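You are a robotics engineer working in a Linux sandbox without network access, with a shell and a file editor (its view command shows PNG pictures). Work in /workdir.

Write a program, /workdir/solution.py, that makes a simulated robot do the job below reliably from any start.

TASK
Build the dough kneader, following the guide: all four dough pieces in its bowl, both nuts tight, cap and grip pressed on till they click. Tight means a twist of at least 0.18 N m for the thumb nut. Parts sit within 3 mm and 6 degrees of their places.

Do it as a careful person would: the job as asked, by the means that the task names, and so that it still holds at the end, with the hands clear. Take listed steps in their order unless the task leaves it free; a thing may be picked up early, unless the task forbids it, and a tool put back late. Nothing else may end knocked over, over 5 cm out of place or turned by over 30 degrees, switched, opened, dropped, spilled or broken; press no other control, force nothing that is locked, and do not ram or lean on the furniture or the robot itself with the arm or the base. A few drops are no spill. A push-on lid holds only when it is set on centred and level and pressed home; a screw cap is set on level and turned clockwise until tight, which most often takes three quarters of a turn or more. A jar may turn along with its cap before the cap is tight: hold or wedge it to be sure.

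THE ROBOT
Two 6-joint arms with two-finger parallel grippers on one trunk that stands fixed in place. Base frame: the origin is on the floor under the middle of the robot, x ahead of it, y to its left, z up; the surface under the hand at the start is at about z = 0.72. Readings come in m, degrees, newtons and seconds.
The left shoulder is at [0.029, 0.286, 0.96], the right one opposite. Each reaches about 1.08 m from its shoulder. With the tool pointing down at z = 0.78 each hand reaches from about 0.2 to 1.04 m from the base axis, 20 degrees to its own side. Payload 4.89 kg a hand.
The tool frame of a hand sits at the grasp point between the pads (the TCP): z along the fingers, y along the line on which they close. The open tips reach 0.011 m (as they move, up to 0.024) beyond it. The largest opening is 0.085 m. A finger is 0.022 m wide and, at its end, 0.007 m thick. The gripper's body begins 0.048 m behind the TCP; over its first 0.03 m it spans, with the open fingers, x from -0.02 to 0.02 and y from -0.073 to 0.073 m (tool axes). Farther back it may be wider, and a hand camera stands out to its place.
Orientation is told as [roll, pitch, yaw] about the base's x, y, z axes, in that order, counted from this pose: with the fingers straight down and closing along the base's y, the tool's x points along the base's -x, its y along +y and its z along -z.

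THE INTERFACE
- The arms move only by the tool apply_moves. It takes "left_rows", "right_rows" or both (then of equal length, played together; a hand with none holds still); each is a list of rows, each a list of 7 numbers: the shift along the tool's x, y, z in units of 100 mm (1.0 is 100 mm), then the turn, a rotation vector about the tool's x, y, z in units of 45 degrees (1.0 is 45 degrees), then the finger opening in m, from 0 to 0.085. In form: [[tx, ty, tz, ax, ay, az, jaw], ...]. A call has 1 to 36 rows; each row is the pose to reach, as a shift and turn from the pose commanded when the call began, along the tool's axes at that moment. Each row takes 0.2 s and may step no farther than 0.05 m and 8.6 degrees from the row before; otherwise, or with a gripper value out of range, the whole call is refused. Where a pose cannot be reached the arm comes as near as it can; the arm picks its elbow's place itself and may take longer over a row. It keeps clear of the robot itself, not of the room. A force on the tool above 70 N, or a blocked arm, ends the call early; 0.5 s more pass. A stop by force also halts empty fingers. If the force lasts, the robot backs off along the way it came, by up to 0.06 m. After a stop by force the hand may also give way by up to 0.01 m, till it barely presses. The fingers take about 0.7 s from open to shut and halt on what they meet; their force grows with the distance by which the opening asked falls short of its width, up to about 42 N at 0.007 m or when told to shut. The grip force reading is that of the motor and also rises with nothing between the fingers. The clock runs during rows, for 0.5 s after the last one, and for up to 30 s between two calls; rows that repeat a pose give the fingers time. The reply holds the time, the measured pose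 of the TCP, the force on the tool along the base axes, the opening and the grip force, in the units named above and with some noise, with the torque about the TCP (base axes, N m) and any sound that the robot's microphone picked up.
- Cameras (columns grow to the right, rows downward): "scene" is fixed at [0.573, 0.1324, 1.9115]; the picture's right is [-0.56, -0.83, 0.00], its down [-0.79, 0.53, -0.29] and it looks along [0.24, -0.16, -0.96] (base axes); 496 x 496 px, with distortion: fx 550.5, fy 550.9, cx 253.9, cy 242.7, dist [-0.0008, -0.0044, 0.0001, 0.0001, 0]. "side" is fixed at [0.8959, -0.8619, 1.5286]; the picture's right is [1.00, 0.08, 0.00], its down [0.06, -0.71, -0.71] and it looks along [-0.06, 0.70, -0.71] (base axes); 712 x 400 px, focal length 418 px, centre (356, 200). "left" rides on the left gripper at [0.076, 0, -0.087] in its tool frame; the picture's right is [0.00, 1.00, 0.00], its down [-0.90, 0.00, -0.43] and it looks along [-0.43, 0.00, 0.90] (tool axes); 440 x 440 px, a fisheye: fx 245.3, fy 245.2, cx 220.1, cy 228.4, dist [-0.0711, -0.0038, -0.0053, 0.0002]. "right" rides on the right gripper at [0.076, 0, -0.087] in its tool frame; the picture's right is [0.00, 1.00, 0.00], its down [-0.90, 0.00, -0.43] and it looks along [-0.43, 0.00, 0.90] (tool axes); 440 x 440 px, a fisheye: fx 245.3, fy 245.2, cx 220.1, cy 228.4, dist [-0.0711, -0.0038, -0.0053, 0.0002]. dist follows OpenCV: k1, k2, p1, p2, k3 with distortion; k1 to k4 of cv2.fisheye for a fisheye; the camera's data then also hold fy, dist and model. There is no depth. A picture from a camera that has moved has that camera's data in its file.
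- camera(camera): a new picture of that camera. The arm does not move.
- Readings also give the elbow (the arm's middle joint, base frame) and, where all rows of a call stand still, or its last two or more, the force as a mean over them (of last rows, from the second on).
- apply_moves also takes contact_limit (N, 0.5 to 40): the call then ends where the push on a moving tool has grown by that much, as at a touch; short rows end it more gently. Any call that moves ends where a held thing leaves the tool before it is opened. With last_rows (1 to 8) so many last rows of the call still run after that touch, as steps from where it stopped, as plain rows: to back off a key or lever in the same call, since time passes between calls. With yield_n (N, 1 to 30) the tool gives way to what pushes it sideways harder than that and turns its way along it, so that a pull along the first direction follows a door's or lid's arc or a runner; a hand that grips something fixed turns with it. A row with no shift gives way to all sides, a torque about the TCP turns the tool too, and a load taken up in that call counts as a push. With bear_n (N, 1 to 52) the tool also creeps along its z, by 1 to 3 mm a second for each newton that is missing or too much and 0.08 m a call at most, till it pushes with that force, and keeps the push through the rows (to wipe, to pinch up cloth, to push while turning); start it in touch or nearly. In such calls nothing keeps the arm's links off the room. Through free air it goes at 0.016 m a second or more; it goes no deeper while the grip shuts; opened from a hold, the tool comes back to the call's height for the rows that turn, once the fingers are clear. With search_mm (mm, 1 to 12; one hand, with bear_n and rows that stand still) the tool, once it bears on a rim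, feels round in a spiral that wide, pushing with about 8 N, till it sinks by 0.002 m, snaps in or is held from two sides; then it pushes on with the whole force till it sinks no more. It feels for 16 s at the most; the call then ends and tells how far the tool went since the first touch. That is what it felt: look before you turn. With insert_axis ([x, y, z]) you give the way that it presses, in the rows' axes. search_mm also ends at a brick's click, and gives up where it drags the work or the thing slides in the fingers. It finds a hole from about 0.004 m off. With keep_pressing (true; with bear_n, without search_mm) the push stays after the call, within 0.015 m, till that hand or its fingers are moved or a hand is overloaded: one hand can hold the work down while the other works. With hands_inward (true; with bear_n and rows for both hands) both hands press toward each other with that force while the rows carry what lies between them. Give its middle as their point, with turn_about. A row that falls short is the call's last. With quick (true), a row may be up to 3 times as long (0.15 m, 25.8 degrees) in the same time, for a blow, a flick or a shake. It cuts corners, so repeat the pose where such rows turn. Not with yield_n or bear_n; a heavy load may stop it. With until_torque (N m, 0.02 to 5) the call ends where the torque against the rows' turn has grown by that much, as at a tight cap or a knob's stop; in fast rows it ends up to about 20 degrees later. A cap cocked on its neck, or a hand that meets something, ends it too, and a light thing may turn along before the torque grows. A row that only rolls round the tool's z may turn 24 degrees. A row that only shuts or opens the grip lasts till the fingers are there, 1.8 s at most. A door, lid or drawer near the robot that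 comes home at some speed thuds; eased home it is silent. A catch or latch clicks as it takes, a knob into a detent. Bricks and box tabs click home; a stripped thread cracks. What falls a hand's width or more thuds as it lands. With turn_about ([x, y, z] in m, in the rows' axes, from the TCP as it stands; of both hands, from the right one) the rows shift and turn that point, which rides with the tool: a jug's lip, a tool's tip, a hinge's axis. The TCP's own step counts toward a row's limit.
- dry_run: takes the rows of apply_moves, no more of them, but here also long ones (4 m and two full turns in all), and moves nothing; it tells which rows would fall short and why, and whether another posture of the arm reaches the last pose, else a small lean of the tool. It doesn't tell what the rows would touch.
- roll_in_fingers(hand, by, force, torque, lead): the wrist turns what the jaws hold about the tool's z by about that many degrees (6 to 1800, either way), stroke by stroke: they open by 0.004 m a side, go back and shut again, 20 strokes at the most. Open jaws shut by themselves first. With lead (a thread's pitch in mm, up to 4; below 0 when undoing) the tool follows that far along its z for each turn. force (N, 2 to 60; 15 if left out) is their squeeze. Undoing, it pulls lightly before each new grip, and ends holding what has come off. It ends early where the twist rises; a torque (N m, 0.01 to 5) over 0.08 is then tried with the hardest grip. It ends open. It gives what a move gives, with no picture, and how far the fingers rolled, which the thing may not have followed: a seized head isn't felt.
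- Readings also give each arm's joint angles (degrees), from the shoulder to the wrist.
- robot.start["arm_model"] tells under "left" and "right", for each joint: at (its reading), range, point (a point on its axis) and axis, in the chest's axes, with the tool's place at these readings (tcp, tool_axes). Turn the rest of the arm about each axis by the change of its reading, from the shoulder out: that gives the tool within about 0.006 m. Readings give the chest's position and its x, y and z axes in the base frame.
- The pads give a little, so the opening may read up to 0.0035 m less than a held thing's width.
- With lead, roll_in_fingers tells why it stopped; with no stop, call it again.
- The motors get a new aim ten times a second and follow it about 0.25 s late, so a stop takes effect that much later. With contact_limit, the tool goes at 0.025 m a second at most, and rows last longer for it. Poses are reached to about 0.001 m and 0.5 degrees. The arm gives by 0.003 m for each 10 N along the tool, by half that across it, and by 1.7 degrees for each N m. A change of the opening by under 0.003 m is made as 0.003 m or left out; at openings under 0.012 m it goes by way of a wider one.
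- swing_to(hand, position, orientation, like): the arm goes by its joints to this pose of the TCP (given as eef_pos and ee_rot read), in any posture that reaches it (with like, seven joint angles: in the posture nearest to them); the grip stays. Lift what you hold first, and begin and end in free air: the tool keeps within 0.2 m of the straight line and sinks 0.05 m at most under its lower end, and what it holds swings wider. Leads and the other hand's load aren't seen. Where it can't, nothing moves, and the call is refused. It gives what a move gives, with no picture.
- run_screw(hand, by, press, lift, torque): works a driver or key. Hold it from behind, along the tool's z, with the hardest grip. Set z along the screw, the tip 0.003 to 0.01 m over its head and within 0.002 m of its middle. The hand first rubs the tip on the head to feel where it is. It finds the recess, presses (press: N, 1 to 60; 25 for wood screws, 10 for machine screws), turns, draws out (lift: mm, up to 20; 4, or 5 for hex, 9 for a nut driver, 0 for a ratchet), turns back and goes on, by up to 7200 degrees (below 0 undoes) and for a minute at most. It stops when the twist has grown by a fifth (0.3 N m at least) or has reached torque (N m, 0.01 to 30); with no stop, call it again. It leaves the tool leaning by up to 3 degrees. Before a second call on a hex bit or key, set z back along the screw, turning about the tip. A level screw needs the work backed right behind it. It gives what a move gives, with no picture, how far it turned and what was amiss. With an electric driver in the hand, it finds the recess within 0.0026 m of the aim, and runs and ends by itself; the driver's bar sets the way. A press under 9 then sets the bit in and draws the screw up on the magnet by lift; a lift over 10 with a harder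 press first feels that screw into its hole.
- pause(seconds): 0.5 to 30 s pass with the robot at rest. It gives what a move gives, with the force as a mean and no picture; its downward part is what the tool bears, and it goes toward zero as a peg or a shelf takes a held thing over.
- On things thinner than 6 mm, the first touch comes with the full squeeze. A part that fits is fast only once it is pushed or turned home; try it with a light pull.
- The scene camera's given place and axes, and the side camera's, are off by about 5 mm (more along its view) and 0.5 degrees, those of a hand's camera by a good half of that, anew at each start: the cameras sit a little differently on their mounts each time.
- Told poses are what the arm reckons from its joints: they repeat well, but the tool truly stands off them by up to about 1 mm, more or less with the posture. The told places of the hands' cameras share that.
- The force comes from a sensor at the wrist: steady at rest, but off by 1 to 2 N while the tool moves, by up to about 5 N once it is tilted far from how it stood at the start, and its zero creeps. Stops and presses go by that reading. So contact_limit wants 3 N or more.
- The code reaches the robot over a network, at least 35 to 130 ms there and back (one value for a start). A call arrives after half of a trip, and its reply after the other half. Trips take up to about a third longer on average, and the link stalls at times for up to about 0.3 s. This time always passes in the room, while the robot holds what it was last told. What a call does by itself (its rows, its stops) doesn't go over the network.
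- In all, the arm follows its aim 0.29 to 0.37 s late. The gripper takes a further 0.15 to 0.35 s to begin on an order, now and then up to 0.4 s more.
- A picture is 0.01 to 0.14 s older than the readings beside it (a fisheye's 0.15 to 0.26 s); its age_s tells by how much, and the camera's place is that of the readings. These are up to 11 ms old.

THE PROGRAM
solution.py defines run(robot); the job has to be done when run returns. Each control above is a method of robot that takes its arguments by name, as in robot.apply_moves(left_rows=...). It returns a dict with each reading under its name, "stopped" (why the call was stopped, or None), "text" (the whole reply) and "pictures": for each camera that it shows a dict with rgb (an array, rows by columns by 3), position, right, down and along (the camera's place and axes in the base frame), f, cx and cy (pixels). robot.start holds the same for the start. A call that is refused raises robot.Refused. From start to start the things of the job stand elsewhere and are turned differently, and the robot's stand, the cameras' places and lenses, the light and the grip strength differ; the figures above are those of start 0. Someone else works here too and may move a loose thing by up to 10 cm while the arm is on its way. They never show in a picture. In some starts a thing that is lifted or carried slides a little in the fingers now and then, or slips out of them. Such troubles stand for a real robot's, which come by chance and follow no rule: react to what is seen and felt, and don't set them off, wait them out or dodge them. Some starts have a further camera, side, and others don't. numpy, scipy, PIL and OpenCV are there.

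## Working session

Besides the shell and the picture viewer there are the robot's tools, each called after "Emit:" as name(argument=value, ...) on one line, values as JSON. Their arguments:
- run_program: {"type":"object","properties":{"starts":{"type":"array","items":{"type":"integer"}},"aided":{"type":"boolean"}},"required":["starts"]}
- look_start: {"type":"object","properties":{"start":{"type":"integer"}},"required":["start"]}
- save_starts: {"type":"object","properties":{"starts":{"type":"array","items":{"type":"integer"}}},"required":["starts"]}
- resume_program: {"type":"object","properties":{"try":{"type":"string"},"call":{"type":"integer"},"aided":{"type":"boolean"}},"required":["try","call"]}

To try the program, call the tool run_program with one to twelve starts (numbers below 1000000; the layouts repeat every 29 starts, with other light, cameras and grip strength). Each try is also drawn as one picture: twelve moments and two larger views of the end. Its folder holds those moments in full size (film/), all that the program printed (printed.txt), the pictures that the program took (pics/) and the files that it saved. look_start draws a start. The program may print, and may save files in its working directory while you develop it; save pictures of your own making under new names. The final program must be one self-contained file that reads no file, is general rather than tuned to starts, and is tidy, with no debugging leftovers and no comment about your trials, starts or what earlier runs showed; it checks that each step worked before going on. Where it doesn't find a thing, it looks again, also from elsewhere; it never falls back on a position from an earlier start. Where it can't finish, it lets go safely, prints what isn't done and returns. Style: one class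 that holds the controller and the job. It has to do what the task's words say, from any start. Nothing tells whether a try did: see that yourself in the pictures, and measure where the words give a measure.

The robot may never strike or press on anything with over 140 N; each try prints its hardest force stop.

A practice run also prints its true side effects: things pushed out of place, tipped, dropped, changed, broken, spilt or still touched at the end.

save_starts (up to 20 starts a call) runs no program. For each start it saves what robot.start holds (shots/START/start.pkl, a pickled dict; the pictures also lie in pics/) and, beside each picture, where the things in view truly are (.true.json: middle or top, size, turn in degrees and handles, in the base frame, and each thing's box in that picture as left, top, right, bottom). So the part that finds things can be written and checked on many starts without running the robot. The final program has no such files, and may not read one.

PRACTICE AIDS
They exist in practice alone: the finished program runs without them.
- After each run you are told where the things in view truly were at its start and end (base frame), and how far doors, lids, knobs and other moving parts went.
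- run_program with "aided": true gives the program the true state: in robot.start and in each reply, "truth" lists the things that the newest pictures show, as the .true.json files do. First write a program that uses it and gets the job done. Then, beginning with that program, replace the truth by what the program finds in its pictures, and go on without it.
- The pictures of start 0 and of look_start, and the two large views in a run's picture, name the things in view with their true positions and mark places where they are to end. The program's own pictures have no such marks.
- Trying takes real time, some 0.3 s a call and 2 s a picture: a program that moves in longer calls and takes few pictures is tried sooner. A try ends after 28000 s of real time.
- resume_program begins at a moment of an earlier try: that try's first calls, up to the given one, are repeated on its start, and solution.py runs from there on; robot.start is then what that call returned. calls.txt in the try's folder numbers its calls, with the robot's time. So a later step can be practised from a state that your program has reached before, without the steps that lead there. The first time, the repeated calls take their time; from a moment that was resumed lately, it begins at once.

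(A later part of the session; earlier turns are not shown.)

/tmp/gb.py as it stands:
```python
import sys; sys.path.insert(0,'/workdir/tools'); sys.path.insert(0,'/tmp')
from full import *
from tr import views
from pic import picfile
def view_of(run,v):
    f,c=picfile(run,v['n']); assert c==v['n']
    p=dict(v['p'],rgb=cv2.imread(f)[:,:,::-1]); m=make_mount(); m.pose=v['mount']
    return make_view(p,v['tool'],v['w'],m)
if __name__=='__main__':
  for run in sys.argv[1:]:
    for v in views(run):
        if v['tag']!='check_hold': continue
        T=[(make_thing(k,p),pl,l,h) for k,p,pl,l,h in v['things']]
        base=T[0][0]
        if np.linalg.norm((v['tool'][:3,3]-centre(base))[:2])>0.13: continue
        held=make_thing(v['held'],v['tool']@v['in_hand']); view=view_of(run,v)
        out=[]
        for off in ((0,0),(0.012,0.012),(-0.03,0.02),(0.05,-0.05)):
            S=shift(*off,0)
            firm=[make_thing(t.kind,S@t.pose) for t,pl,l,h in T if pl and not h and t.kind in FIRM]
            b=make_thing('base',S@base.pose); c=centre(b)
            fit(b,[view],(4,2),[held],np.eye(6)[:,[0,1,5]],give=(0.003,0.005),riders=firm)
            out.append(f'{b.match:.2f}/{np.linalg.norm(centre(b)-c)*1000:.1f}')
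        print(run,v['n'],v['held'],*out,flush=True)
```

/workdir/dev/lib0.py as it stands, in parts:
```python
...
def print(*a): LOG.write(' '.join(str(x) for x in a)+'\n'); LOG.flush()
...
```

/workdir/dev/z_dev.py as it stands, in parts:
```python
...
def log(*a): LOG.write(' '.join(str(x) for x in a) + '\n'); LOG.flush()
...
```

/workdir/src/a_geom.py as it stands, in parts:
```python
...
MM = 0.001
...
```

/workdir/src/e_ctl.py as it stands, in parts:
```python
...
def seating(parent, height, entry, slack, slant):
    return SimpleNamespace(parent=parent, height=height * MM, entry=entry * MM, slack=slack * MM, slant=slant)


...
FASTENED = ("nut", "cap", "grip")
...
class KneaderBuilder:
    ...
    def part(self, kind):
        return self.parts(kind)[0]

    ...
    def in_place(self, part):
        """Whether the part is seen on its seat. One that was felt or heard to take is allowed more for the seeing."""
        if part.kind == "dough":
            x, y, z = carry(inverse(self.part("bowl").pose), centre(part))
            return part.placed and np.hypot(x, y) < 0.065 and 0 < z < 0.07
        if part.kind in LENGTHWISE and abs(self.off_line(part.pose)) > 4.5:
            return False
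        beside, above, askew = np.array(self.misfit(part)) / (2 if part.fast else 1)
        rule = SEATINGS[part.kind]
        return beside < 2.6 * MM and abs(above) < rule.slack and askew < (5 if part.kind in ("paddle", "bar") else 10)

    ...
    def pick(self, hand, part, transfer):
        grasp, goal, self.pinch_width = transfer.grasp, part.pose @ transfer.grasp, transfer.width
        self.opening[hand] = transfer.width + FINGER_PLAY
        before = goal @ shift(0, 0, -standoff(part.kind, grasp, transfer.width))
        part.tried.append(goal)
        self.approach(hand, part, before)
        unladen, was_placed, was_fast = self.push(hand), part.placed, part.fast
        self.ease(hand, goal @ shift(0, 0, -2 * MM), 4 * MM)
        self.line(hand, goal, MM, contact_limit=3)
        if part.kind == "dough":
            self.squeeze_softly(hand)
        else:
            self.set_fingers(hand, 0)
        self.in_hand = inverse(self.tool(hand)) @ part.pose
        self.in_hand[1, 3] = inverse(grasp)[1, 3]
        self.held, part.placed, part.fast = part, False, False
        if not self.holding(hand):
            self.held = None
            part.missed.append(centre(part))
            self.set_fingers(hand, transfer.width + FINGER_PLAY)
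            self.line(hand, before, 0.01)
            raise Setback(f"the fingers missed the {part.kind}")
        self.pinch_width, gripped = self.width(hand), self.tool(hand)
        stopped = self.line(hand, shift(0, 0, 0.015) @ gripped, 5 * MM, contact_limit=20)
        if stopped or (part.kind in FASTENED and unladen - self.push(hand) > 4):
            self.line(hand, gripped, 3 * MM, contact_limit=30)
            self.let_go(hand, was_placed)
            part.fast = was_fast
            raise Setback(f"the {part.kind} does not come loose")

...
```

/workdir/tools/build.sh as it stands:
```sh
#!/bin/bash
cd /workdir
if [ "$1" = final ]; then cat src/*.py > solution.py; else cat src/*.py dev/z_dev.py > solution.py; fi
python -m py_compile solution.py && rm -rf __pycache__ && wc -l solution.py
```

```bash
cd /workdir && cat tools/mk.py; cat dev/z_dev.py; cat /tmp/off.py 2>/dev/null; ls runs/044_start318; ls runs/044_start318/pics | tail -30
```

```text
"""mk.py RUN CALL [extra.py]: solution.py that resumes from the state saved at that call."""
import sys,pickle,base64,glob
run,call=sys.argv[1],int(sys.argv[2])
f=open(f'/workdir/runs/{run}/states.pkl','rb'); S=None
while True:
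    try: s=pickle.load(f)
    except EOFError: break
    if s[0]['n']==call: S=s
assert S
src=''.join(open(p).read() for p in sorted(glob.glob('/workdir/src/*.py')))+open('/workdir/dev/z_dev.py').read()
src=src.replace('RESUME = None','RESUME = '+repr(base64.b64encode(pickle.dumps(S)).decode()))
for e in sys.argv[3:]: src+='\n\n'+open(e).read()
open('/workdir/solution.py','w').write(src); compile(src,'s','exec'); print('ok')


import pickle, time, traceback, base64, os
NAMES = {'kneader base': 'base', 'kneader bowl': 'bowl', 'dough paddle': 'paddle', 'dough piece': 'dough', 'cross bar': 'bar',
         'brass bush': 'bush', 'crank arm': 'crank', 'thumb nut': 'nut', 'red cap': 'cap', 'wooden grip': 'grip'}
LOG = open('log.txt', 'w')
def log(*a): LOG.write(' '.join(str(x) for x in a) + '\n'); LOG.flush()
def mm(v): return '[' + ' '.join(f'{x * 1000:.1f}' for x in v) + ']'
_fit = fit
FITS = [None]
DROPS, SEED, NEAR = {}, 0, False
def fit(thing, views, widths=(6, 3, 1.5, 1), *a, **k):
    before = thing.pose
    out = _fit(thing, views, widths, *a, **k)
    if FITS[0] and not (FITS[0] == 'follow_assembly' and len(widths) == 3 and widths[0] == 2 and out.match > 0.42):
        ch = inverse(before) @ out.pose
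        log('     fit', FITS[0], thing.kind, f'match {out.match:.2f} score {out.score:.0f} moved', mm(centre(out) - carry(before, out.shape.centre)),
            'rot', np.round(rotation_vector(ch), 1))
    return out


_upon = search_upon
def search_upon(*a):
    out = _upon(*a); log('  upon', out.kind, f'{out.match:.2f} {out.score:.0f}', mm(centre(out)), f'lean {lean(out.pose):.0f}'); return out


class Dev(KneaderBuilder):
    def __init__(self, robot):
        super().__init__(robot)
        self.n = 0; self.truth = []; self.t0 = time.process_time(); self.quiet = False; self.pics = 0
        self.note_truth(robot.start)
        self.rng = np.random.default_rng(int(SEED or np.asarray(robot.start['pictures']['scene']['rgb']).sum()) if DROPS else 0)
        self.drops = [k for k, p in DROPS.items() if self.rng.random() < p]

    def note_truth(self, reply):
        for t in reply.get('truth') or []:
            if t['name'] in NAMES:
                k, c = NAMES[t['name']], np.array(t['centre'])
                same = [u for u in self.truth if u[0] == k]
                near = min(same, key=lambda u: np.linalg.norm(u[1] - c), default=None)
                if near is None or (np.linalg.norm(near[1] - c) > 0.015 and len(same) < SEARCH_ORDER.count(k)):
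                    self.truth.append([k, c, t]); continue
                d = np.linalg.norm(near[1] - c)
                if d > 0.0025 and not (self.held and self.held.kind == k) and not (k in ('dough', 'nut') and d > 0.015):
                    log('     TRUTH moved', k, mm(c - near[1]), 'to', mm(c), t['yaw'], t['tilt'])
                if not (k in ('dough', 'nut') and d > 0.015): near[1:] = c, t
        if reply.get('truth'): self.latest = reply['truth']

    def versus(self, kind, pose):
        c = carry(pose, SHAPES[kind].centre)
        T = [t for t in getattr(self, 'latest', []) if NAMES.get(t['name']) == kind]
        if not T: return f'at {mm(c)} lean {lean(pose):.1f}'
        t = min(T, key=lambda t: np.linalg.norm(t['centre'] - c))
        return f"at {mm(c)} lean {lean(pose):.1f} yaw {heading(pose[:3, 0]):.0f} | minus truth {mm(c - t['centre'])} tilt {t['tilt']} yaw {t['yaw']}"

    def call(self, control, **arguments):
        self.n += 1
        key = self.active + '_rows'
        if control == 'apply_moves' and self.held and self.quiet and self.held.kind in self.drops and len(arguments.get(key, ())) >= (4 if NEAR else 8):
            tool, mid = self.tool(self.active), centre(self.part('base'))
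            ks = [k for k in range(1, len(arguments[key]) - (2 if NEAR else 3)) if all((np.linalg.norm(flat(carry(tool, 0.1 * np.array(r[:3])) - mid)) < 0.13) if NEAR else (np.linalg.norm(flat(carry(tool, 0.1 * np.array(r[:3])) - mid)) > 0.17) for r in arguments[key][k:k + 3])]
            if ks:
                self.drops.remove(self.held.kind)
                k = int(self.rng.choice(ks))
                arguments[key] = [r[:6] + [r[6] if i < k else min(0.085, self.pinch_width + 0.02)] for i, r in enumerate(arguments[key][:k + 3])]
                log('  PRACTICE DROP', self.held.kind, 'row', k)
                reply = super().call(control, **arguments); self.note_truth(reply); self.n += 1
                return super().call(control, **{key: [[0.0] * 6 + [0.0]] * 5})
        reply = super().call(control, **arguments)
        self.note_truth(reply)
        if control == 'camera':
            self.pics += 1
            h = arguments['camera']
            with open('views.pkl', 'ab') as f:
                pickle.dump(dict(n=self.n, hand=h, tool=self.tool(h), w=self.width(h), mount=self.mounts[h].pose, tag=FITS[0], truth=reply.get('truth'),
                                 p={k: v for k, v in reply['pictures'][h].items() if k != 'rgb'}, held=self.held and self.held.kind, in_hand=self.in_hand,
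                                 board=self.board.pose, things=[(t.kind, t.pose, t.placed, t.lost, t is self.held) for t in self.things]), f)
            if not self.quiet: log('   #', self.n, 'camera')
            return reply
        hand = arguments.get('hand') or ('left' if 'left_rows' in arguments else 'right')
        extra = ' | '.join(l for l in reply['text'].split('\n') if not l.startswith(('left_', 'right_', 'chest', 'time_s', 'left joints', 'right joints', 'stopped', 'truth', 'stops so far')))
        if not self.quiet or reply['stopped'] or extra.strip():
            o = {k: (len(v) if k.endswith('rows') else v) for k, v in arguments.items() if k != 'insert_axis'}
            r = reply
            log('   #', self.n, f"{r['time_s']:.0f}s", ' '.join(f'{k.replace("_rows", "")}={v}' for k, v in o.items()), mm(r[hand + '_eef_pos']), r[hand + '_ee_rot'], 'F', r[hand + '_ft_force'],
                'T', r[hand + '_torque'], f"w {r[hand + '_gripper_width'] * 1000:.1f} f {r[hand + '_finger_force']}", ('STOP ' + r['stopped'][:150]) if r['stopped'] else '', extra[:200])
        return reply

    def go_along(self, hand, goal):
        q, self.quiet = self.quiet, True
        try: super().go_along(hand, goal)
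        finally: self.quiet = q

    def close_views(self, *a, **k):
        q, self.quiet = self.quiet, True
        try: return super().close_views(*a, **k)
        finally: self.quiet = q; log('   views till #', self.n)

    def high_views(self, *a, **k):
        q, self.quiet = self.quiet, True
        try: return super().high_views(*a, **k)
        finally: self.quiet = q; log('   high views till #', self.n)

    def find_parts(self):
        return getattr(self, 'resumed', False) or super().find_parts()

    def take_stock(self, views):
        super().take_stock(views)
        for t in self.things: log('  found', t.kind, f'{t.match:.2f}', mm(centre(t)), f'{lean(t.pose):.0f}', 'LOST' * bool(t.lost))

    def inspect(self, hand, thing):
        ok = super().inspect(hand, thing)
        log('  inspect', hand, thing.kind, 'placed' if thing.placed else '', ok, f'{thing.match:.2f}', self.versus(thing.kind, thing.pose))
        return ok

    def follow_paddle(self, views, pieces):
        super().follow_paddle(views, pieces); log('  paddle', self.versus('paddle', self.part('paddle').pose))

    def in_place(self, part):
        ok = super().in_place(part)
        if part.placed or ok: log('  in_place', part.kind, ok, '' if part.kind == 'dough' else np.round(np.array(self.misfit(part)) * [1000, 1000, 1], 1), f'turn {self.off_line(part.pose):.1f}' * (part.kind in LENGTHWISE), 'fast', part.fast)
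        return ok

    def persist(self, step, *arguments):
        def logged(*a):
            name = step.__name__ + ' ' + ' '.join(x.kind for x in a if hasattr(x, 'kind'))
            log(f"== {name} call {self.n} t {self.readings['time_s']:.0f} cpu {time.process_time() - self.t0:.0f} pics {self.pics}")
            self.save()
            try: return step(*a)
            except Setback as e:
                log('  SETBACK', e); raise
            except Exception:
                log(traceback.format_exc()); raise
        return super().persist(logged, *arguments)

    def save(self):
        def plain(t): return {k: v for k, v in vars(t).items() if k != 'shape'}
        if self.board is None: return
        state = {k: v for k, v in vars(self).items() if k in ('opening', 'mounts', 'parked', 'active', 'in_hand', 'pinch_width', 'n')}
        with open('states.pkl', 'ab') as f: pickle.dump((state, plain(self.board), [plain(t) for t in self.things]), f)

    def restore(self, blob):
        state, board, things = pickle.loads(base64.b64decode(blob))
        vars(self).update(state); self.resumed = True
        def rich(d):
            t = make_thing(d['kind'], d['pose']); vars(t).update(d); return t
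        self.board, self.things = rich(board), [rich(t) for t in things]


def _wrap(name, fits=False, show=None):
    def method(self, *a, **k):
        log('  >', name, *[x.kind if hasattr(x, 'kind') else x for x in a if hasattr(x, 'kind') or isinstance(x, str)])
        old, FITS[0] = FITS[0], name if fits else None
        try: return getattr(KneaderBuilder, name)(self, *a, **k)
        finally:
            FITS[0] = old
            if show and self.held: log('     held', self.versus(self.held.kind, self.tool(self.active) @ self.in_hand))
    if hasattr(KneaderBuilder, name): setattr(Dev, name, method)

for _n in ('pick', 'insert', 'set_down', 'fasten', 'tighten', 'pull_base', 'let_go', 'press_home'): _wrap(_n)
for _n in ('glance', 'follow_assembly'): _wrap(_n, True)
for _n in ('count_dough', 'find_on_base', 'locate'): _wrap(_n)
_wrap('check_hold', True, True)
RESUME = None


def run(robot):
    b = Dev(robot)
    if RESUME: b.restore(RESUME)
    try: b.run()
    except Exception:
        log(traceback.format_exc()); print(traceback.format_exc()[-600:])
    log(f"END call {b.n} t {b.readings['time_s']:.0f} cpu {time.process_time() - b.t0:.0f} pics {b.pics}")
import sys; sys.path.insert(0,'/tmp')
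from gb import *
def view_final(run,call,mounts,w=0.085):
    f,c=picfile(run,call); assert c==call,(c,call)
    p=json.load(open(f[:-3]+'json')); p['rgb']=cv2.imread(f)[:,:,::-1]; hand=f.split('_')[-1][:-4]
    for k in ('position','right','down','along'): p[k]=np.array(p[k])
    cam=frame(p['position'],np.stack([p[k] for k in ('right','down','along')],1))
    a=np.radians(CAMERA_PITCH); rel=frame(CAMERA_PLACE,np.array([[0,1,0],[-np.cos(a),0,-np.sin(a)],[-np.sin(a),0,np.cos(a)]]).T)
    m=make_mount(); m.pose=mounts[hand]
    return make_view(p,cam@inverse(rel),w,m)
calls.txt
film
film.png
pics
printed.txt
solution.py
796_right.json
796_right.png
798_right.json
798_right.png
800_right.json
800_right.png
802_right.json
802_right.png
805_right.json
805_right.png
807_right.json
807_right.png
810_right.json
810_right.png
813_right.json
813_right.png
816_right.json
816_right.png
818_right.json
818_right.png
820_right.json
820_right.png
822_right.json
822_right.png
824_right.json
824_right.png
826_right.json
826_right.png
829_right.json
829_right.png
```

```bash
cd /workdir && cp solution.py /workdir/dev/solution_044.py && sed -n 360,371p runs/044_start318/calls.txt && cat > solution.py <<'EOF'
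def run(robot):
    s = robot.start
    print(s["text"][:900])
    hand = min(("left", "right"), key=lambda h: s[h + "_gripper_width"])
    print("hand", hand)
    for k in range(4):
        r = robot.roll_in_fingers(hand=hand, by=720, lead=1.25, torque=0.26)
        print(k, r["time_s"], r[hand + "_eef_pos"], r[hand + "_ft_force"], r[hand + "_gripper_width"], "STOP", r["stopped"])
        print([l for l in r["text"].splitlines() if not l.startswith(("left_", "right_", "chest", "time_s"))])
        if r["stopped"] and "torque" in r["stopped"]:
            break
EOF
```

```text
360 811.5 s apply_moves
361 813.0 s apply_moves
362 815.0 s apply_moves
363 816.7 s apply_moves
364 821.3 s apply_moves
365 821.4 s camera
366 822.7 s apply_moves
367 824.4 s apply_moves
368 826.0 s apply_moves
369 833.7 s apply_moves
370 887.9 s roll_in_fingers
371 942.0 s roll_in_fingers
```

Emit:
resume_program(try="044_start318", call=369)

```text
start 318: the program ran to its end; ended at 1014 s after 4 calls; force stops 0; side effects: none; picture: runs/045_start318/film.png
truly, at the start (base frame, m): kneader base middle [0.752, -0.078, 0.796], turned -165.0 degrees; kneader bowl middle [0.967, 0.249, 0.769], turned 94.0 degrees; dough paddle middle [1.017, -0.275, 0.797], turned -90.0 degrees; dough piece middle [0.696, 0.287, 0.736], turned -107.0 degrees; dough piece middle [0.82, 0.215, 0.745], turned -9.0 degrees; dough piece middle [0.743, 0.168, 0.74], turned 34.0 degrees; dough piece middle [0.83, 0.124, 0.745], turned 120.0 degrees; cross bar middle [0.96, -0.387, 0.735], turned -90.0 degrees; brass bush middle [0.804, -0.524, 0.73], turned -4.0 degrees; crank arm middle [0.777, -0.269, 0.747], turned 13.0 degrees; thumb nut middle [1.013, -0.408, 0.738], turned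 -67.0 degrees; thumb nut middle [1.068, -0.462, 0.738], turned 113.0 degrees; red cap middle [0.782, -0.386, 0.736], turned -12.0 degrees; wooden grip middle [0.921, 0.38, 0.741], turned -165.0 degrees
truly, at the end (base frame, m): kneader base middle [0.752, -0.079, 0.796], turned -167.0 degrees; kneader bowl middle [0.752, -0.079, 0.787], turned 35.0 degrees; dough paddle middle [0.75, -0.079, 0.819], turned 13.0 degrees; dough piece middle [0.768, -0.048, 0.768], turned 144.0 degrees; dough piece middle [0.774, -0.105, 0.768], turned -54.0 degrees; dough piece middle [0.729, -0.056, 0.765], turned 12.0 degrees; dough piece middle [0.726, -0.11, 0.765], turned 37.0 degrees; cross bar middle [0.748, -0.078, 0.847], turned 14.0 degrees; brass bush middle [0.804, -0.524, 0.73], turned -4.0 degrees; crank arm middle [0.777, -0.269, 0.747], turned 13.0 degrees; thumb nut middle [1.013, -0.408, 0.738], turned -67.0 degrees; thumb nut middle [0.852, -0.054, 0.867], turned 116.0 degrees; red cap middle [0.782, -0.386, 0.736], turned -12.0 degrees; wooden grip middle [0.921, 0.381, 0.741], turned -165.0 degrees; grey work board middle [0.922, -0.05, 0.724], turned -90.0 degrees; kneader guide middle [1.186, -0.05, 0.853], turned -90.0 degrees
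truly, parts that move: kitchen scale tare button slides from 0 (shut) to 2 (open) mm: -0 at the start, -0 to -0 on the way, -0 at the end
time_s: 833.7
left_eef_pos: [0.4499, 0.5194, 1.0513]
left_ee_rot: [0.2, 0.3, 0.1]
left_ft_force: [-0.1, 0.1, -0.2]
left_mean force: [0.29, -0.38, -0.17]
left_torque: [-0.07, 0.01, -0.03]
left_gripper_width: 0.0853
left_finger_force: 0.0
left_joint angles: [-33.5, -14.1, 0.0, 115.7, 101.5, 90.3, -33.5]
left_elbow: [-0.0221, 0.357, 1.372]
right_eef_pos: [0.8534, -0.0528, 0.8907]
right_ee_rot: [-0.3, -1.6, 14.8]
right_ft_force: [-1.5, 0.6, 2.1]
right_mean force: [-0.19, 0.92, 7.09]
right_torque: [-0.13, -0.06, 0.0]
right_gripper_width: 0.0269
right_finger_force: 38.7
right_joint angles: [16.1, 59.9, 0.0, 36.4, 97.9, 90.3, 1.3]
right_elbow: [0.411, -0.3111, 1.1729]
right joints allow a turn about the tool's z of: [170.0, -170.0]
the right tool went since the first touch: [0.0049, -0.0004, -0.0054]
chest position: [0.0, -0.0001, 0.96]
chest axes: [[1.0, 0.0001, 0.0001], [-0.0001, 1.0, 0.0], [
hand right
0 887.9 [0.852, -0.0533, 0.8852] [-0.4, 0.4, -0.3] 0.0408 STOP None
['fingers rolled: 720.0', 'strokes: 6']
1 942.1 [0.8527, -0.0541, 0.8812] [-0.7, 0.9, 0.0] 0.0405 STOP None
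['fingers rolled: 720.0', 'strokes: 6']
2 1001.2 [0.8532, -0.0543, 0.8815] [-0.2, 1.3, -0.1] 0.0394 STOP None
['fingers rolled: 720.0', 'strokes: 6']
3 1014.1 [0.8532, -0.0547, 0.8823] [0.1, 0.9, 0.0] 0.0408 STOP the twist at the wrist rose to the torque asked for
['fingers rolled: 1.0', 'strokes: 2', 'stopped: the twist at the wrist rose to the torque asked for']
```

```bash
cd /workdir && grep -n "def make_thing" -A12 src/*.py && grep -n "doubted\|\.slack\|seating(" src/*.py
```

```text
src/b_vis.py:140:def make_thing(kind, pose, lost=False):
src/b_vis.py-141-    """A thing: where it is and which hand saw it, how well it matched, and how far the job has got with it."""
src/b_vis.py-142-    return SimpleNamespace(kind=kind, shape=SHAPES[kind], pose=pose, hand=None, lost=lost, length=0.0, score=0.0,
src/b_vis.py-143-                           match=0.0, least_match=FAINT_MATCH if kind == "dough" else LEAST_MATCH,
src/b_vis.py-144-                           tried=[], missed=[], alarmed=False, doubted=False, placed=False, fast=False, done=False)
src/b_vis.py-145-
src/b_vis.py-146-
src/b_vis.py-147-def double(thing):
src/b_vis.py-148-    return make_thing(thing.kind, thing.pose)
src/b_vis.py-149-
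src/b_vis.py-150-
src/b_vis.py-151-def rated(thing, match):
src/b_vis.py-152-    """The match is the share of the outline that is seen; the score also grows with the outline's length."""
src/b_vis.py:144:                           tried=[], missed=[], alarmed=False, doubted=False, placed=False, fast=False, done=False)
src/e_ctl.py:19:def seating(parent, height, entry, slack, slant):
src/e_ctl.py:26:    "bowl": seating("base", BOWL_SEAT, 8, 3, 30), "paddle": seating("bowl", 24, 16, 3, 30),
src/e_ctl.py:27:    "bar": seating("base", BAR_SEAT, 46, 3, 15), "nut": seating("base", 126, 12, 10, 0),
src/e_ctl.py:28:    "bush": seating("bar", 115, 45, 3, 15), "crank": seating("bush", 136.6, 24, 3, 15),
src/e_ctl.py:29:    "cap": seating("bush", 152.5, 8, 4, 15), "grip": seating("crank", 151, 21, 7, 15),
src/e_ctl.py:411:        if any(self.confirm(hand, thing, guess.pose @ shift(0, 0, SEATINGS[thing.kind].slack / 2), True) for guess in seated):
src/e_ctl.py:488:        return beside < 2.6 * MM and abs(above) < rule.slack and askew < (5 if part.kind in ("paddle", "bar") else 10)
src/e_ctl.py:636:        if height() > rule.slack and part.kind != "nut":
src/e_ctl.py:639:            if height() > rule.slack + allowance:
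src/e_ctl.py:641:        if height() > rule.slack + MOST_SLIDE:
src/e_ctl.py:869:        if part.fast and not part.doubted:
src/e_ctl.py:870:            part.doubted = base.lost = True
```

```bash
cd /workdir && python - <<'EOF'
import re
p='src/e_ctl.py'; s=open(p).read()
def rep(a,b):
    global s
    assert s.count(a)==1,(a,s.count(a))
    s=s.replace(a,b)
rep('''def seating(parent, height, entry, slack, slant):
    return SimpleNamespace(parent=parent, height=height * MM, entry=entry * MM, slack=slack * MM, slant=slant)


# The part that centres each part; in mm, its seat's height over the base's foot, from how much higher it is
# led in and how much higher it may rest before it is made fast; and how far off its axis the tool may point.
''','''def seating(parent, height, entry, slack, slant, aside=2.6):
    return SimpleNamespace(parent=parent, height=height * MM, entry=entry * MM, slack=slack * MM, slant=slant, aside=aside * MM)


# The part that centres each part; in mm, its seat's height over the base's foot, from how much higher it is
# led in and how much higher it may rest before it is made fast; how far off its axis the tool may point;
# and how far beside its seat it may be seen. A nut is either on its stud or well beside it.
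''')
rep('seating("base", 126, 12, 10, 0)','seating("base", 126, 12, 10, 0, aside=6)')
rep('seating("bush", 136.6, 24, 3, 15)','seating("bush", 136.6, 24, 4, 15)')
rep('''/ (2 if part.fast else 1)''','''/ (2 if part.fast or part.stuck else 1)''')
rep('''return beside < 2.6 * MM and abs''','''return beside < rule.aside and abs''')
rep('''self.held, part.placed, part.fast = part, False, False
''','''self.held, part.placed, part.fast, part.stuck = part, False, False, False
''')
rep('''            part.fast = was_fast
''','''            part.fast, part.stuck = was_fast, was_placed and part.kind in FASTENED
''')
rep('''        if part.fast and not part.doubted:''','''        if (part.fast or part.stuck) and not part.doubted:''')
open(p,'w').write(s)
p='src/b_vis.py'; s=open(p).read()
rep('''tried=[], missed=[], alarmed=False, doubted=False, placed=False, fast=False, done=False)''','''tried=[], missed=[], alarmed=False, doubted=False,
                           placed=False, stuck=False, fast=False, done=False)''')
open(p,'w').write(s)
EOF
tools/build.sh; awk 'length>130' solution.py | head
```

```text
2285 solution.py
    points = carry(board.pose, lattice(*(np.linspace(-0.45, 0.45, 40) * size for size in BOARD_SIZE[:2]), [BOARD_SIZE[2]])[:, :, 0])
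    return [frame(flat(centre(thing)) + lowest(thing) * Z) @ rest for rest in rests] + [frame(slide) @ thing.pose for slide in slides]
        heights = [zone.low - 6 * MM, zone.low - 3 * MM, *np.linspace(zone.low, zone.high, 5), zone.high + 3 * MM, zone.high + 6 * MM]
        costs += 3 * ((np.linalg.norm(change[:, :3, 3], axis=1) < 0.02) & (abs(change[:, 1, 1]) > 0.94) & (change[:, 2, 2] > 0.97))
    usable &= (reach_to(taker, points) < np.minimum(reach_to(OTHER[taker], points) - 0.03, 0.84)) & (reach_to(taker, points) > 0.5)
                    swept = [make_thing("base", frame(far + share * length * way) @ turn(Z, share * angle) @ frame(-far) @ base.pose)
        tools = np.array([frame(pull.post + 0.05 * Z) @ turn(Z, way) @ turn(Y, 45) @ turn(Z, yaw) @ TOOL_DOWN @ shift(0, 0, -7 * MM)
        log('     fit', FITS[0], thing.kind, f'match {out.match:.2f} score {out.score:.0f} moved', mm(centre(out) - carry(before, out.shape.centre)),
    out = _upon(*a); log('  upon', out.kind, f'{out.match:.2f} {out.score:.0f}', mm(centre(out)), f'lean {lean(out.pose):.0f}'); return out
        return f"at {mm(c)} lean {lean(pose):.1f} yaw {heading(pose[:3, 0]):.0f} | minus truth {mm(c - t['centre'])} tilt {t['tilt']} yaw {t['yaw']}"
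```

Emit:
run_program(starts=[318,347,376])

```text
start 318: the program ran to its end; ended at 1665 s after 593 calls; force stops 0; side effects: none; picture: runs/046_start318/film.png
truly, at the start (base frame, m): kneader base middle [0.752, -0.078, 0.796], turned -165.0 degrees; kneader bowl middle [0.967, 0.249, 0.769], turned 94.0 degrees; dough paddle middle [1.017, -0.275, 0.797], turned -90.0 degrees; dough piece middle [0.696, 0.287, 0.736], turned -107.0 degrees; dough piece middle [0.82, 0.215, 0.745], turned -9.0 degrees; dough piece middle [0.743, 0.168, 0.74], turned 34.0 degrees; dough piece middle [0.83, 0.124, 0.745], turned 120.0 degrees; cross bar middle [0.96, -0.387, 0.735], turned -90.0 degrees; brass bush middle [0.804, -0.524, 0.73], turned -4.0 degrees; crank arm middle [0.777, -0.269, 0.747], turned 13.0 degrees; thumb nut middle [1.013, -0.408, 0.738], turned -67.0 degrees; thumb nut middle [1.068, -0.462, 0.738], turned 113.0 degrees; red cap middle [0.782, -0.386, 0.736], turned -12.0 degrees; wooden grip middle [0.921, 0.38, 0.741], turned -165.0 degrees
truly, at the end (base frame, m): kneader base middle [0.751, -0.078, 0.796], turned -166.0 degrees; kneader bowl middle [0.752, -0.078, 0.787], turned 32.0 degrees; dough paddle middle [0.75, -0.078, 0.819], turned 13.0 degrees; dough piece middle [0.764, -0.043, 0.767], turned -70.0 degrees; dough piece middle [0.77, -0.105, 0.768], turned -26.0 degrees; dough piece middle [0.725, -0.058, 0.765], turned 1.0 degrees; dough piece middle [0.724, -0.108, 0.765], turned 41.0 degrees; cross bar middle [0.747, -0.078, 0.847], turned 14.0 degrees; brass bush middle [0.748, -0.078, 0.852], turned 140.0 degrees; crank arm middle [0.776, -0.071, 0.882], turned 13.0 degrees; thumb nut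 middle [0.645, -0.105, 0.856], turned -52.0 degrees; thumb nut middle [0.85, -0.052, 0.867], turned 117.0 degrees; red cap middle [0.747, -0.077, 0.886], turned 17.0 degrees; wooden grip middle [0.806, -0.064, 0.902], turned -6.0 degrees; kitchen scale tare button middle [0.325, -0.639, 0.779], slid to -0.0 (shut 0.0, open 0.002); kitchen scale middle [0.38, -0.725, 0.769], turned 180.0 degrees
truly, parts that move: kitchen scale tare button slides from 0 (shut) to 2 (open) mm: -0 at the start, -0 to -0 on the way, -0 at the end
The kneader is built.

start 347: the program ran to its end; ended at 1746 s after 619 calls; force stops 0; side effects: none; picture: runs/046_start347/film.png
truly, at the start (base frame, m): kneader base middle [0.752, -0.078, 0.796], turned -165.0 degrees; kneader bowl middle [0.967, 0.249, 0.769], turned 94.0 degrees; dough paddle middle [1.017, -0.275, 0.797], turned -90.0 degrees; dough piece middle [0.696, 0.287, 0.736], turned -107.0 degrees; dough piece middle [0.82, 0.215, 0.745], turned -9.0 degrees; dough piece middle [0.743, 0.168, 0.74], turned 34.0 degrees; dough piece middle [0.83, 0.124, 0.745], turned 120.0 degrees; cross bar middle [0.96, -0.387, 0.735], turned -90.0 degrees; brass bush middle [0.804, -0.524, 0.73], turned -4.0 degrees; crank arm middle [0.777, -0.269, 0.747], turned 13.0 degrees; thumb nut middle [1.013, -0.408, 0.738], turned -67.0 degrees; thumb nut middle [1.068, -0.462, 0.738], turned 113.0 degrees; red cap middle [0.782, -0.386, 0.736], turned -12.0 degrees; wooden grip middle [0.921, 0.38, 0.741], turned -165.0 degrees
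truly, at the end (base frame, m): kneader base middle [0.75, -0.079, 0.796], turned -166.0 degrees; kneader bowl middle [0.751, -0.078, 0.787], turned 49.0 degrees; dough paddle middle [0.749, -0.078, 0.819], turned 17.0 degrees; dough piece middle [0.786, -0.091, 0.769], turned -100.0 degrees; dough piece middle [0.75, -0.043, 0.767], turned -87.0 degrees; dough piece middle [0.756, -0.119, 0.767], turned -37.0 degrees; dough piece middle [0.707, -0.07, 0.766], turned -149.0 degrees; cross bar middle [0.746, -0.078, 0.846], turned 14.0 degrees; brass bush middle [0.747, -0.078, 0.852], turned 141.0 degrees; crank arm middle [0.774, -0.068, 0.882], turned 17.0 degrees; thumb nut middle [0.644, -0.105, 0.856], turned 140.0 degrees; thumb nut middle [0.849, -0.053, 0.867], turned 116.0 degrees; red cap middle [0.746, -0.078, 0.886], turned 17.0 degrees; wooden grip middle [0.803, -0.059, 0.902], turned -150.0 degrees; kitchen scale tare button middle [0.325, -0.639, 0.779], slid to -0.0 (shut 0.0, open 0.002); kitchen scale middle [0.38, -0.725, 0.769], turned 180.0 degrees
truly, parts that move: kitchen scale tare button slides from 0 (shut) to 2 (open) mm: -0 at the start, -0 to -0 on the way, -0 at the end
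Setback: something is in the hand's way.
The kneader is built.

start 376: the program ran to its end; ended at 1654 s after 584 calls; force stops 0; side effects: none; picture: runs/046_start376/film.png
truly, at the start (base frame, m): kneader base middle [0.752, -0.078, 0.796], turned -165.0 degrees; kneader bowl middle [0.967, 0.249, 0.769], turned 94.0 degrees; dough paddle middle [1.017, -0.275, 0.797], turned -90.0 degrees; dough piece middle [0.696, 0.287, 0.736], turned -107.0 degrees; dough piece middle [0.82, 0.215, 0.745], turned -9.0 degrees; dough piece middle [0.743, 0.168, 0.74], turned 34.0 degrees; dough piece middle [0.83, 0.124, 0.745], turned 120.0 degrees; cross bar middle [0.96, -0.387, 0.735], turned -90.0 degrees; brass bush middle [0.804, -0.524, 0.73], turned -4.0 degrees; crank arm middle [0.777, -0.269, 0.747], turned 13.0 degrees; thumb nut middle [1.013, -0.408, 0.738], turned -67.0 degrees; thumb nut middle [1.068, -0.462, 0.738], turned 113.0 degrees; red cap middle [0.782, -0.386, 0.736], turned -12.0 degrees; wooden grip middle [0.921, 0.38, 0.741], turned -165.0 degrees
truly, at the end (base frame, m): kneader base middle [0.751, -0.079, 0.796], turned -166.0 degrees; kneader bowl middle [0.751, -0.079, 0.787], turned 33.0 degrees; dough paddle middle [0.75, -0.079, 0.819], turned 16.0 degrees; dough piece middle [0.767, -0.043, 0.768], turned -60.0 degrees; dough piece middle [0.773, -0.104, 0.768], turned -45.0 degrees; dough piece middle [0.724, -0.059, 0.765], turned -3.0 degrees; dough piece middle [0.729, -0.113, 0.766], turned 34.0 degrees; cross bar middle [0.748, -0.078, 0.847], turned 14.0 degrees; brass bush middle [0.748, -0.079, 0.852], turned 49.0 degrees; crank arm middle [0.776, -0.071, 0.882], turned 15.0 degrees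; thumb nut middle [0.645, -0.105, 0.856], turned -67.0 degrees; thumb nut middle [0.85, -0.053, 0.867], turned 116.0 degrees; red cap middle [0.747, -0.078, 0.886], turned 16.0 degrees; wooden grip middle [0.805, -0.063, 0.901], turned -2.0 degrees; kitchen scale tare button middle [0.325, -0.639, 0.779], slid to -0.0 (shut 0.0, open 0.002); kitchen scale middle [0.38, -0.725, 0.769], turned 180.0 degrees
truly, parts that move: kitchen scale tare button slides from 0 (shut) to 2 (open) mm: -0 at the start, -0 to -0 on the way, -0 at the end
The kneader is built.
```

```bash
cd /workdir && for s in 318 347 376; do echo "--- $s"; grep -n "in_place\|SETBACK\|roll_in\|== advance nut" runs/046_start$s/log.txt | cut -c1-260; done
```

```text
--- 318
70:  in_place bowl True [ 1.  -0.   0.4]  fast False
119:  in_place paddle True [ 0.6 -0.2  0.1] turn -0.3 fast False
164:  in_place dough True   fast False
210:  in_place dough True   fast False
251:  in_place dough True   fast False
293:  in_place dough True   fast False
356:  in_place bar True [0.5 0.5 0.8] turn -0.0 fast False
357:== advance nut call 297 t 672 cpu 101 pics 92
390:== advance nut call 318 t 712 cpu 104 pics 97
428:== advance nut call 341 t 866 cpu 106 pics 102
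436:  in_place nut True [1.3 1.7 0.7]  fast False
445:== advance nut call 355 t 960 cpu 108 pics 105
454:  in_place nut True [ 1.3 -0.9  0.7]  fast True
455:== advance nut call 361 t 972 cpu 110 pics 108
488:== advance nut call 381 t 1011 cpu 112 pics 113
527:== advance nut call 405 t 1226 cpu 114 pics 118
535:  in_place nut True [1.3 0.9 0.7]  fast True
580:  in_place bush True [ 1.2 -0.1  0.4]  fast False
626:  in_place crank True [0.6 1.3 5.8] turn -0.9 fast False
672:  in_place cap True [ 0.9 -0.4  0.1]  fast True
782:  in_place grip True [0.6 0.1 1. ]  fast False
808:  in_place grip True [ 0.5 -1.5  1. ]  fast True
--- 347
36:  SETBACK something is in the hand's way
84:  in_place bowl True [ 1.7 -0.2  0.1]  fast False
133:  in_place paddle True [0.7 0.  0.1] turn 0.6 fast False
182:  in_place dough True   fast False
227:  in_place dough True   fast False
272:  in_place dough True   fast False
317:  in_place dough True   fast False
366:  in_place bar True [0.6 0.7 0.3] turn -0.4 fast False
367:== advance nut call 331 t 746 cpu 106 pics 102
400:== advance nut call 352 t 788 cpu 109 pics 107
440:== advance nut call 377 t 1015 cpu 111 pics 112
448:  in_place nut True [1.9 0.5 0.8]  fast True
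449:== advance nut call 383 t 1028 cpu 113 pics 115
482:== advance nut call 403 t 1068 cpu 115 pics 120
521:== advance nut call 427 t 1297 cpu 117 pics 125
537:  in_place nut True [1.4 0.6 0.7]  fast True
582:  in_place bush True [1.2 0.3 0. ]  fast False
628:  in_place crank True [0.3 2.3 5.7] turn 3.2 fast False
674:  in_place cap True [1.4 0.9 0.9]  fast True
784:  in_place grip True [0.3 1.6 1.1]  fast False
809:  in_place grip True [0.4 0.2 1. ]  fast True
--- 376
69:  in_place bowl True [ 0.7 -0.6  0.3]  fast False
118:  in_place paddle True [ 0.9 -0.4  0.2] turn 0.0 fast False
163:  in_place dough True   fast False
202:  in_place dough True   fast False
246:  in_place dough True   fast False
290:  in_place dough True   fast False
353:  in_place bar True [2.  0.7 0.5] turn -0.2 fast False
354:== advance nut call 300 t 674 cpu 100 pics 92
387:== advance nut call 320 t 712 cpu 103 pics 97
427:== advance nut call 345 t 940 cpu 105 pics 102
435:  in_place nut True [1.7 0.8 0.8]  fast True
436:== advance nut call 351 t 952 cpu 107 pics 105
469:== advance nut call 371 t 991 cpu 109 pics 110
509:== advance nut call 396 t 1218 cpu 111 pics 115
517:  in_place nut True [0.8 1.  1. ]  fast True
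575:  in_place bush True [1.2 0.9 0.5]  fast False
619:  in_place crank True [1.4 2.7 6.3] turn 0.7 fast False
665:  in_place cap True [0.3 1.  0.3]  fast True
775:  in_place grip True [0.6 1.3 1.3]  fast False
800:  in_place grip True [0.8 0.2 1.5]  fast True
```

View /workdir/runs/046_start318/film.png

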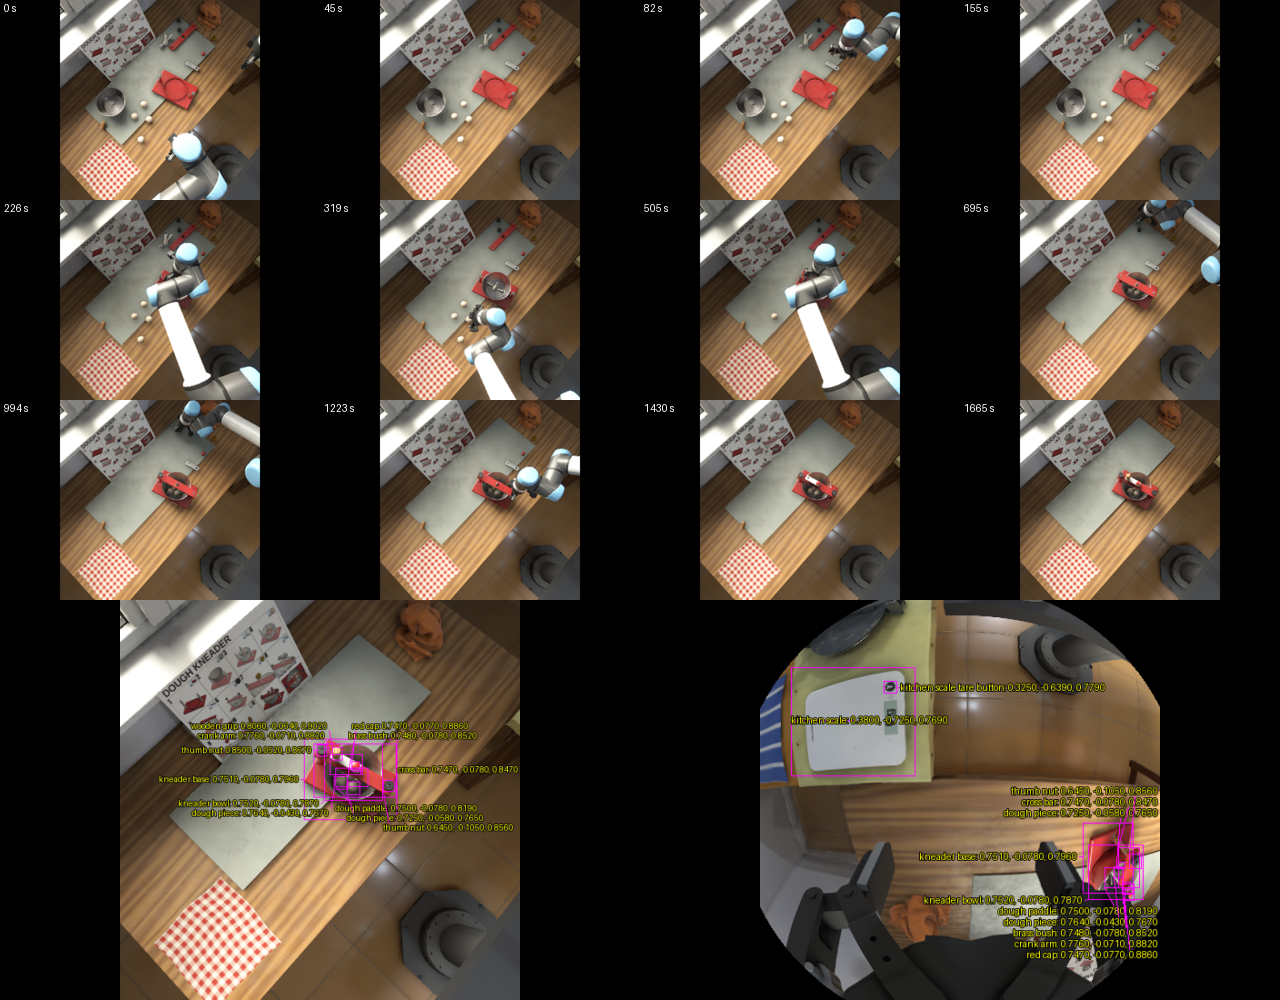

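```bash
cd /workdir && cat > /tmp/inj.py <<'EOF'
_misfit = KneaderBuilder.misfit
def misfit(self, part):
    b, a, k = _misfit(self, part)
    return (b + 0.008 if part.kind == 'nut' and part.placed and part is self.part('nut') else b), a, k
KneaderBuilder.misfit = misfit
_next = KneaderBuilder.next_part
def next_part(self):
    return None if self.part('nut').done else _next(self)
KneaderBuilder.next_part = next_part
EOF
python tools/mk.py 046_start318 341 /tmp/inj.py
```

```text
ok
```

Emit:
resume_program(try="046_start318", call=341)

```text
start 318: the program ran to its end; ended at 1025 s after 44 calls; force stops 0; side effects: none; picture: runs/047_start318/film.png
truly, at the start (base frame, m): kneader base middle [0.752, -0.078, 0.796], turned -165.0 degrees; kneader bowl middle [0.967, 0.249, 0.769], turned 94.0 degrees; dough paddle middle [1.017, -0.275, 0.797], turned -90.0 degrees; dough piece middle [0.696, 0.287, 0.736], turned -107.0 degrees; dough piece middle [0.82, 0.215, 0.745], turned -9.0 degrees; dough piece middle [0.743, 0.168, 0.74], turned 34.0 degrees; dough piece middle [0.83, 0.124, 0.745], turned 120.0 degrees; cross bar middle [0.96, -0.387, 0.735], turned -90.0 degrees; brass bush middle [0.804, -0.524, 0.73], turned -4.0 degrees; crank arm middle [0.777, -0.269, 0.747], turned 13.0 degrees; thumb nut middle [1.013, -0.408, 0.738], turned -67.0 degrees; thumb nut middle [1.068, -0.462, 0.738], turned 113.0 degrees; red cap middle [0.782, -0.386, 0.736], turned -12.0 degrees; wooden grip middle [0.921, 0.38, 0.741], turned -165.0 degrees
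truly, at the end (base frame, m): kneader base middle [0.752, -0.078, 0.796], turned -166.0 degrees; kneader bowl middle [0.753, -0.077, 0.787], turned 32.0 degrees; dough paddle middle [0.75, -0.077, 0.819], turned 11.0 degrees; dough piece middle [0.765, -0.042, 0.767], turned -70.0 degrees; dough piece middle [0.771, -0.105, 0.768], turned -26.0 degrees; dough piece middle [0.726, -0.057, 0.765], turned 1.0 degrees; dough piece middle [0.725, -0.107, 0.765], turned 41.0 degrees; cross bar middle [0.748, -0.077, 0.847], turned 14.0 degrees; brass bush middle [0.804, -0.524, 0.73], turned -4.0 degrees; crank arm middle [0.777, -0.269, 0.747], turned 13.0 degrees; thumb nut middle [1.013, -0.408, 0.738], turned -67.0 degrees; thumb nut middle [0.851, -0.052, 0.867], turned 115.0 degrees; red cap middle [0.782, -0.386, 0.736], turned -12.0 degrees; wooden grip middle [0.921, 0.381, 0.741], turned -165.0 degrees; kitchen scale tare button middle [0.325, -0.639, 0.779], slid to -0.0 (shut 0.0, open 0.002); kitchen scale middle [0.38, -0.725, 0.769], turned 180.0 degrees
truly, parts that move: kitchen scale tare button slides from 0 (shut) to 2 (open) mm: -0 at the start, -0 to -0 on the way, -0 at the end
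Setback: the nut does not come loose.
The kneader is built.
```

```bash
cd /workdir && grep -n "in_place\|SETBACK\|roll_in\|== \|  > \|by=" runs/047_start318/log.txt | cut -c1-260; tools/build.sh final; grep -c "Dev\|log(" solution.py
```

```text
1:== find_parts  call 341 t 866 cpu 0 pics 0
2:== set_up_base  call 341 t 866 cpu 0 pics 0
3:  > locate base
6:== advance nut call 347 t 877 cpu 2 pics 3
7:  > locate nut
9:  > follow_assembly right nut
14:  in_place nut False [9.7 1.9 0.9]  fast False
15:  > pick right nut
17:  > glance nut
25:  > let_go right
28:  SETBACK the nut does not come loose
29:== advance nut call 363 t 910 cpu 5 pics 7
30:  > locate nut
32:  > follow_assembly right nut
38:  in_place nut True [9.7 1.9 1. ]  fast False
39:  > fasten right nut
42:  > tighten right nut
43:   # 374 988s hand=right by=720 lead=1.25 torque=0.26 [850.4 -52.3 887.4] [-1.1, -3.1, 13.9] F [-0.3, 0.8, -0.1] T [-0.13, -0.06, -0.02] w 40.8 f 0.0  fingers rolled: 720.0 | strokes: 6
44:   # 375 1001s hand=right by=720 lead=1.25 torque=0.26 [850.5 -52.3 887.5] [-0.5, -3.3, 2.4] F [-0.3, 1.4, 0.2] T [-0.22, -0.04, -0.03] w 40.8 f 0.1 STOP the twist at the wrist rose to the torque asked for fingers rolled: 1.0 | strokes: 2
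47:== advance nut call 377 t 1004 cpu 7 pics 10
48:  > locate nut
50:  > follow_assembly right nut
55:  in_place nut True [ 9.5 -0.7  0.4]  fast True
2112 solution.py
5
```

```bash
cd /workdir && grep -n "Dev\|log(\|open(\|truth\|pickle\|print(" solution.py | cut -c1-170; sed -n 1,30p solution.py; ls runs | sed 's/.*start//' | sort -n | uniq | awk '$1>=300' | tr '\n' ' '
```

```text
520:        total += seen * np.clip((np.log(colour[..., 0] / colour[..., 2]) - 0.4) / 0.2, -1, 1)
581:def footprint(board, thing):
702:    red, green, blue = np.moveaxis(np.log(total / weights[..., None] + 0.01), -1, 0)
703:    mosaic.colour = np.dstack([np.log((np.exp(red) + np.exp(green) + np.exp(blue)) / 3), red - green, green - blue])
720:    colour = cv2.log(cv2.GaussianBlur(image, (0, 0), 0.7) + 30)
792:        tints = -np.diff(np.log((view.image + 3) / board_colour(board, view)))
1973:                    in_way = [thing for thing in self.others(base) if taken[footprint(self.board, thing)].any()]
2084:                print(f"Setback: {setback}.")
2103:            print("The kneader is built.")
2106:            print(f"Not done: {', '.join(left)} ({trouble}).")
"""Builds the dough kneader, following its guide.

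The parts are found by fitting their outlines to pictures of the hand cameras. Grasps and paths are
planned against a height map of what was found, and each step is checked by touch and by sight.
Lengths are in metres and angles in degrees, except that shapes are written in millimetres.
"""
import contextlib
import functools
import itertools
from types import SimpleNamespace

import cv2
import numpy as np
from scipy.spatial import cKDTree
from scipy.spatial.transform import Rotation

MM = 0.001
X, Y, Z = np.eye(3)
HANDS = ("right", "left")
OTHER = {"right": "left", "left": "right"}
TABLE_HEIGHT = 0.72
BOARD_SIZE = np.array([0.33, 0.88, 0.009])


# ---------------------------------------------------------------- poses (4 x 4 matrices)

def frame(position=(0, 0, 0), axes=np.eye(3)):
    pose = np.eye(4)
    pose[:3, :3], pose[:3, 3] = axes, position
    return pose
300 301 302 303 304 305 306 307 308 309 310 311 312 313 314 315 316 317 318 319 320 321 347 376 
```

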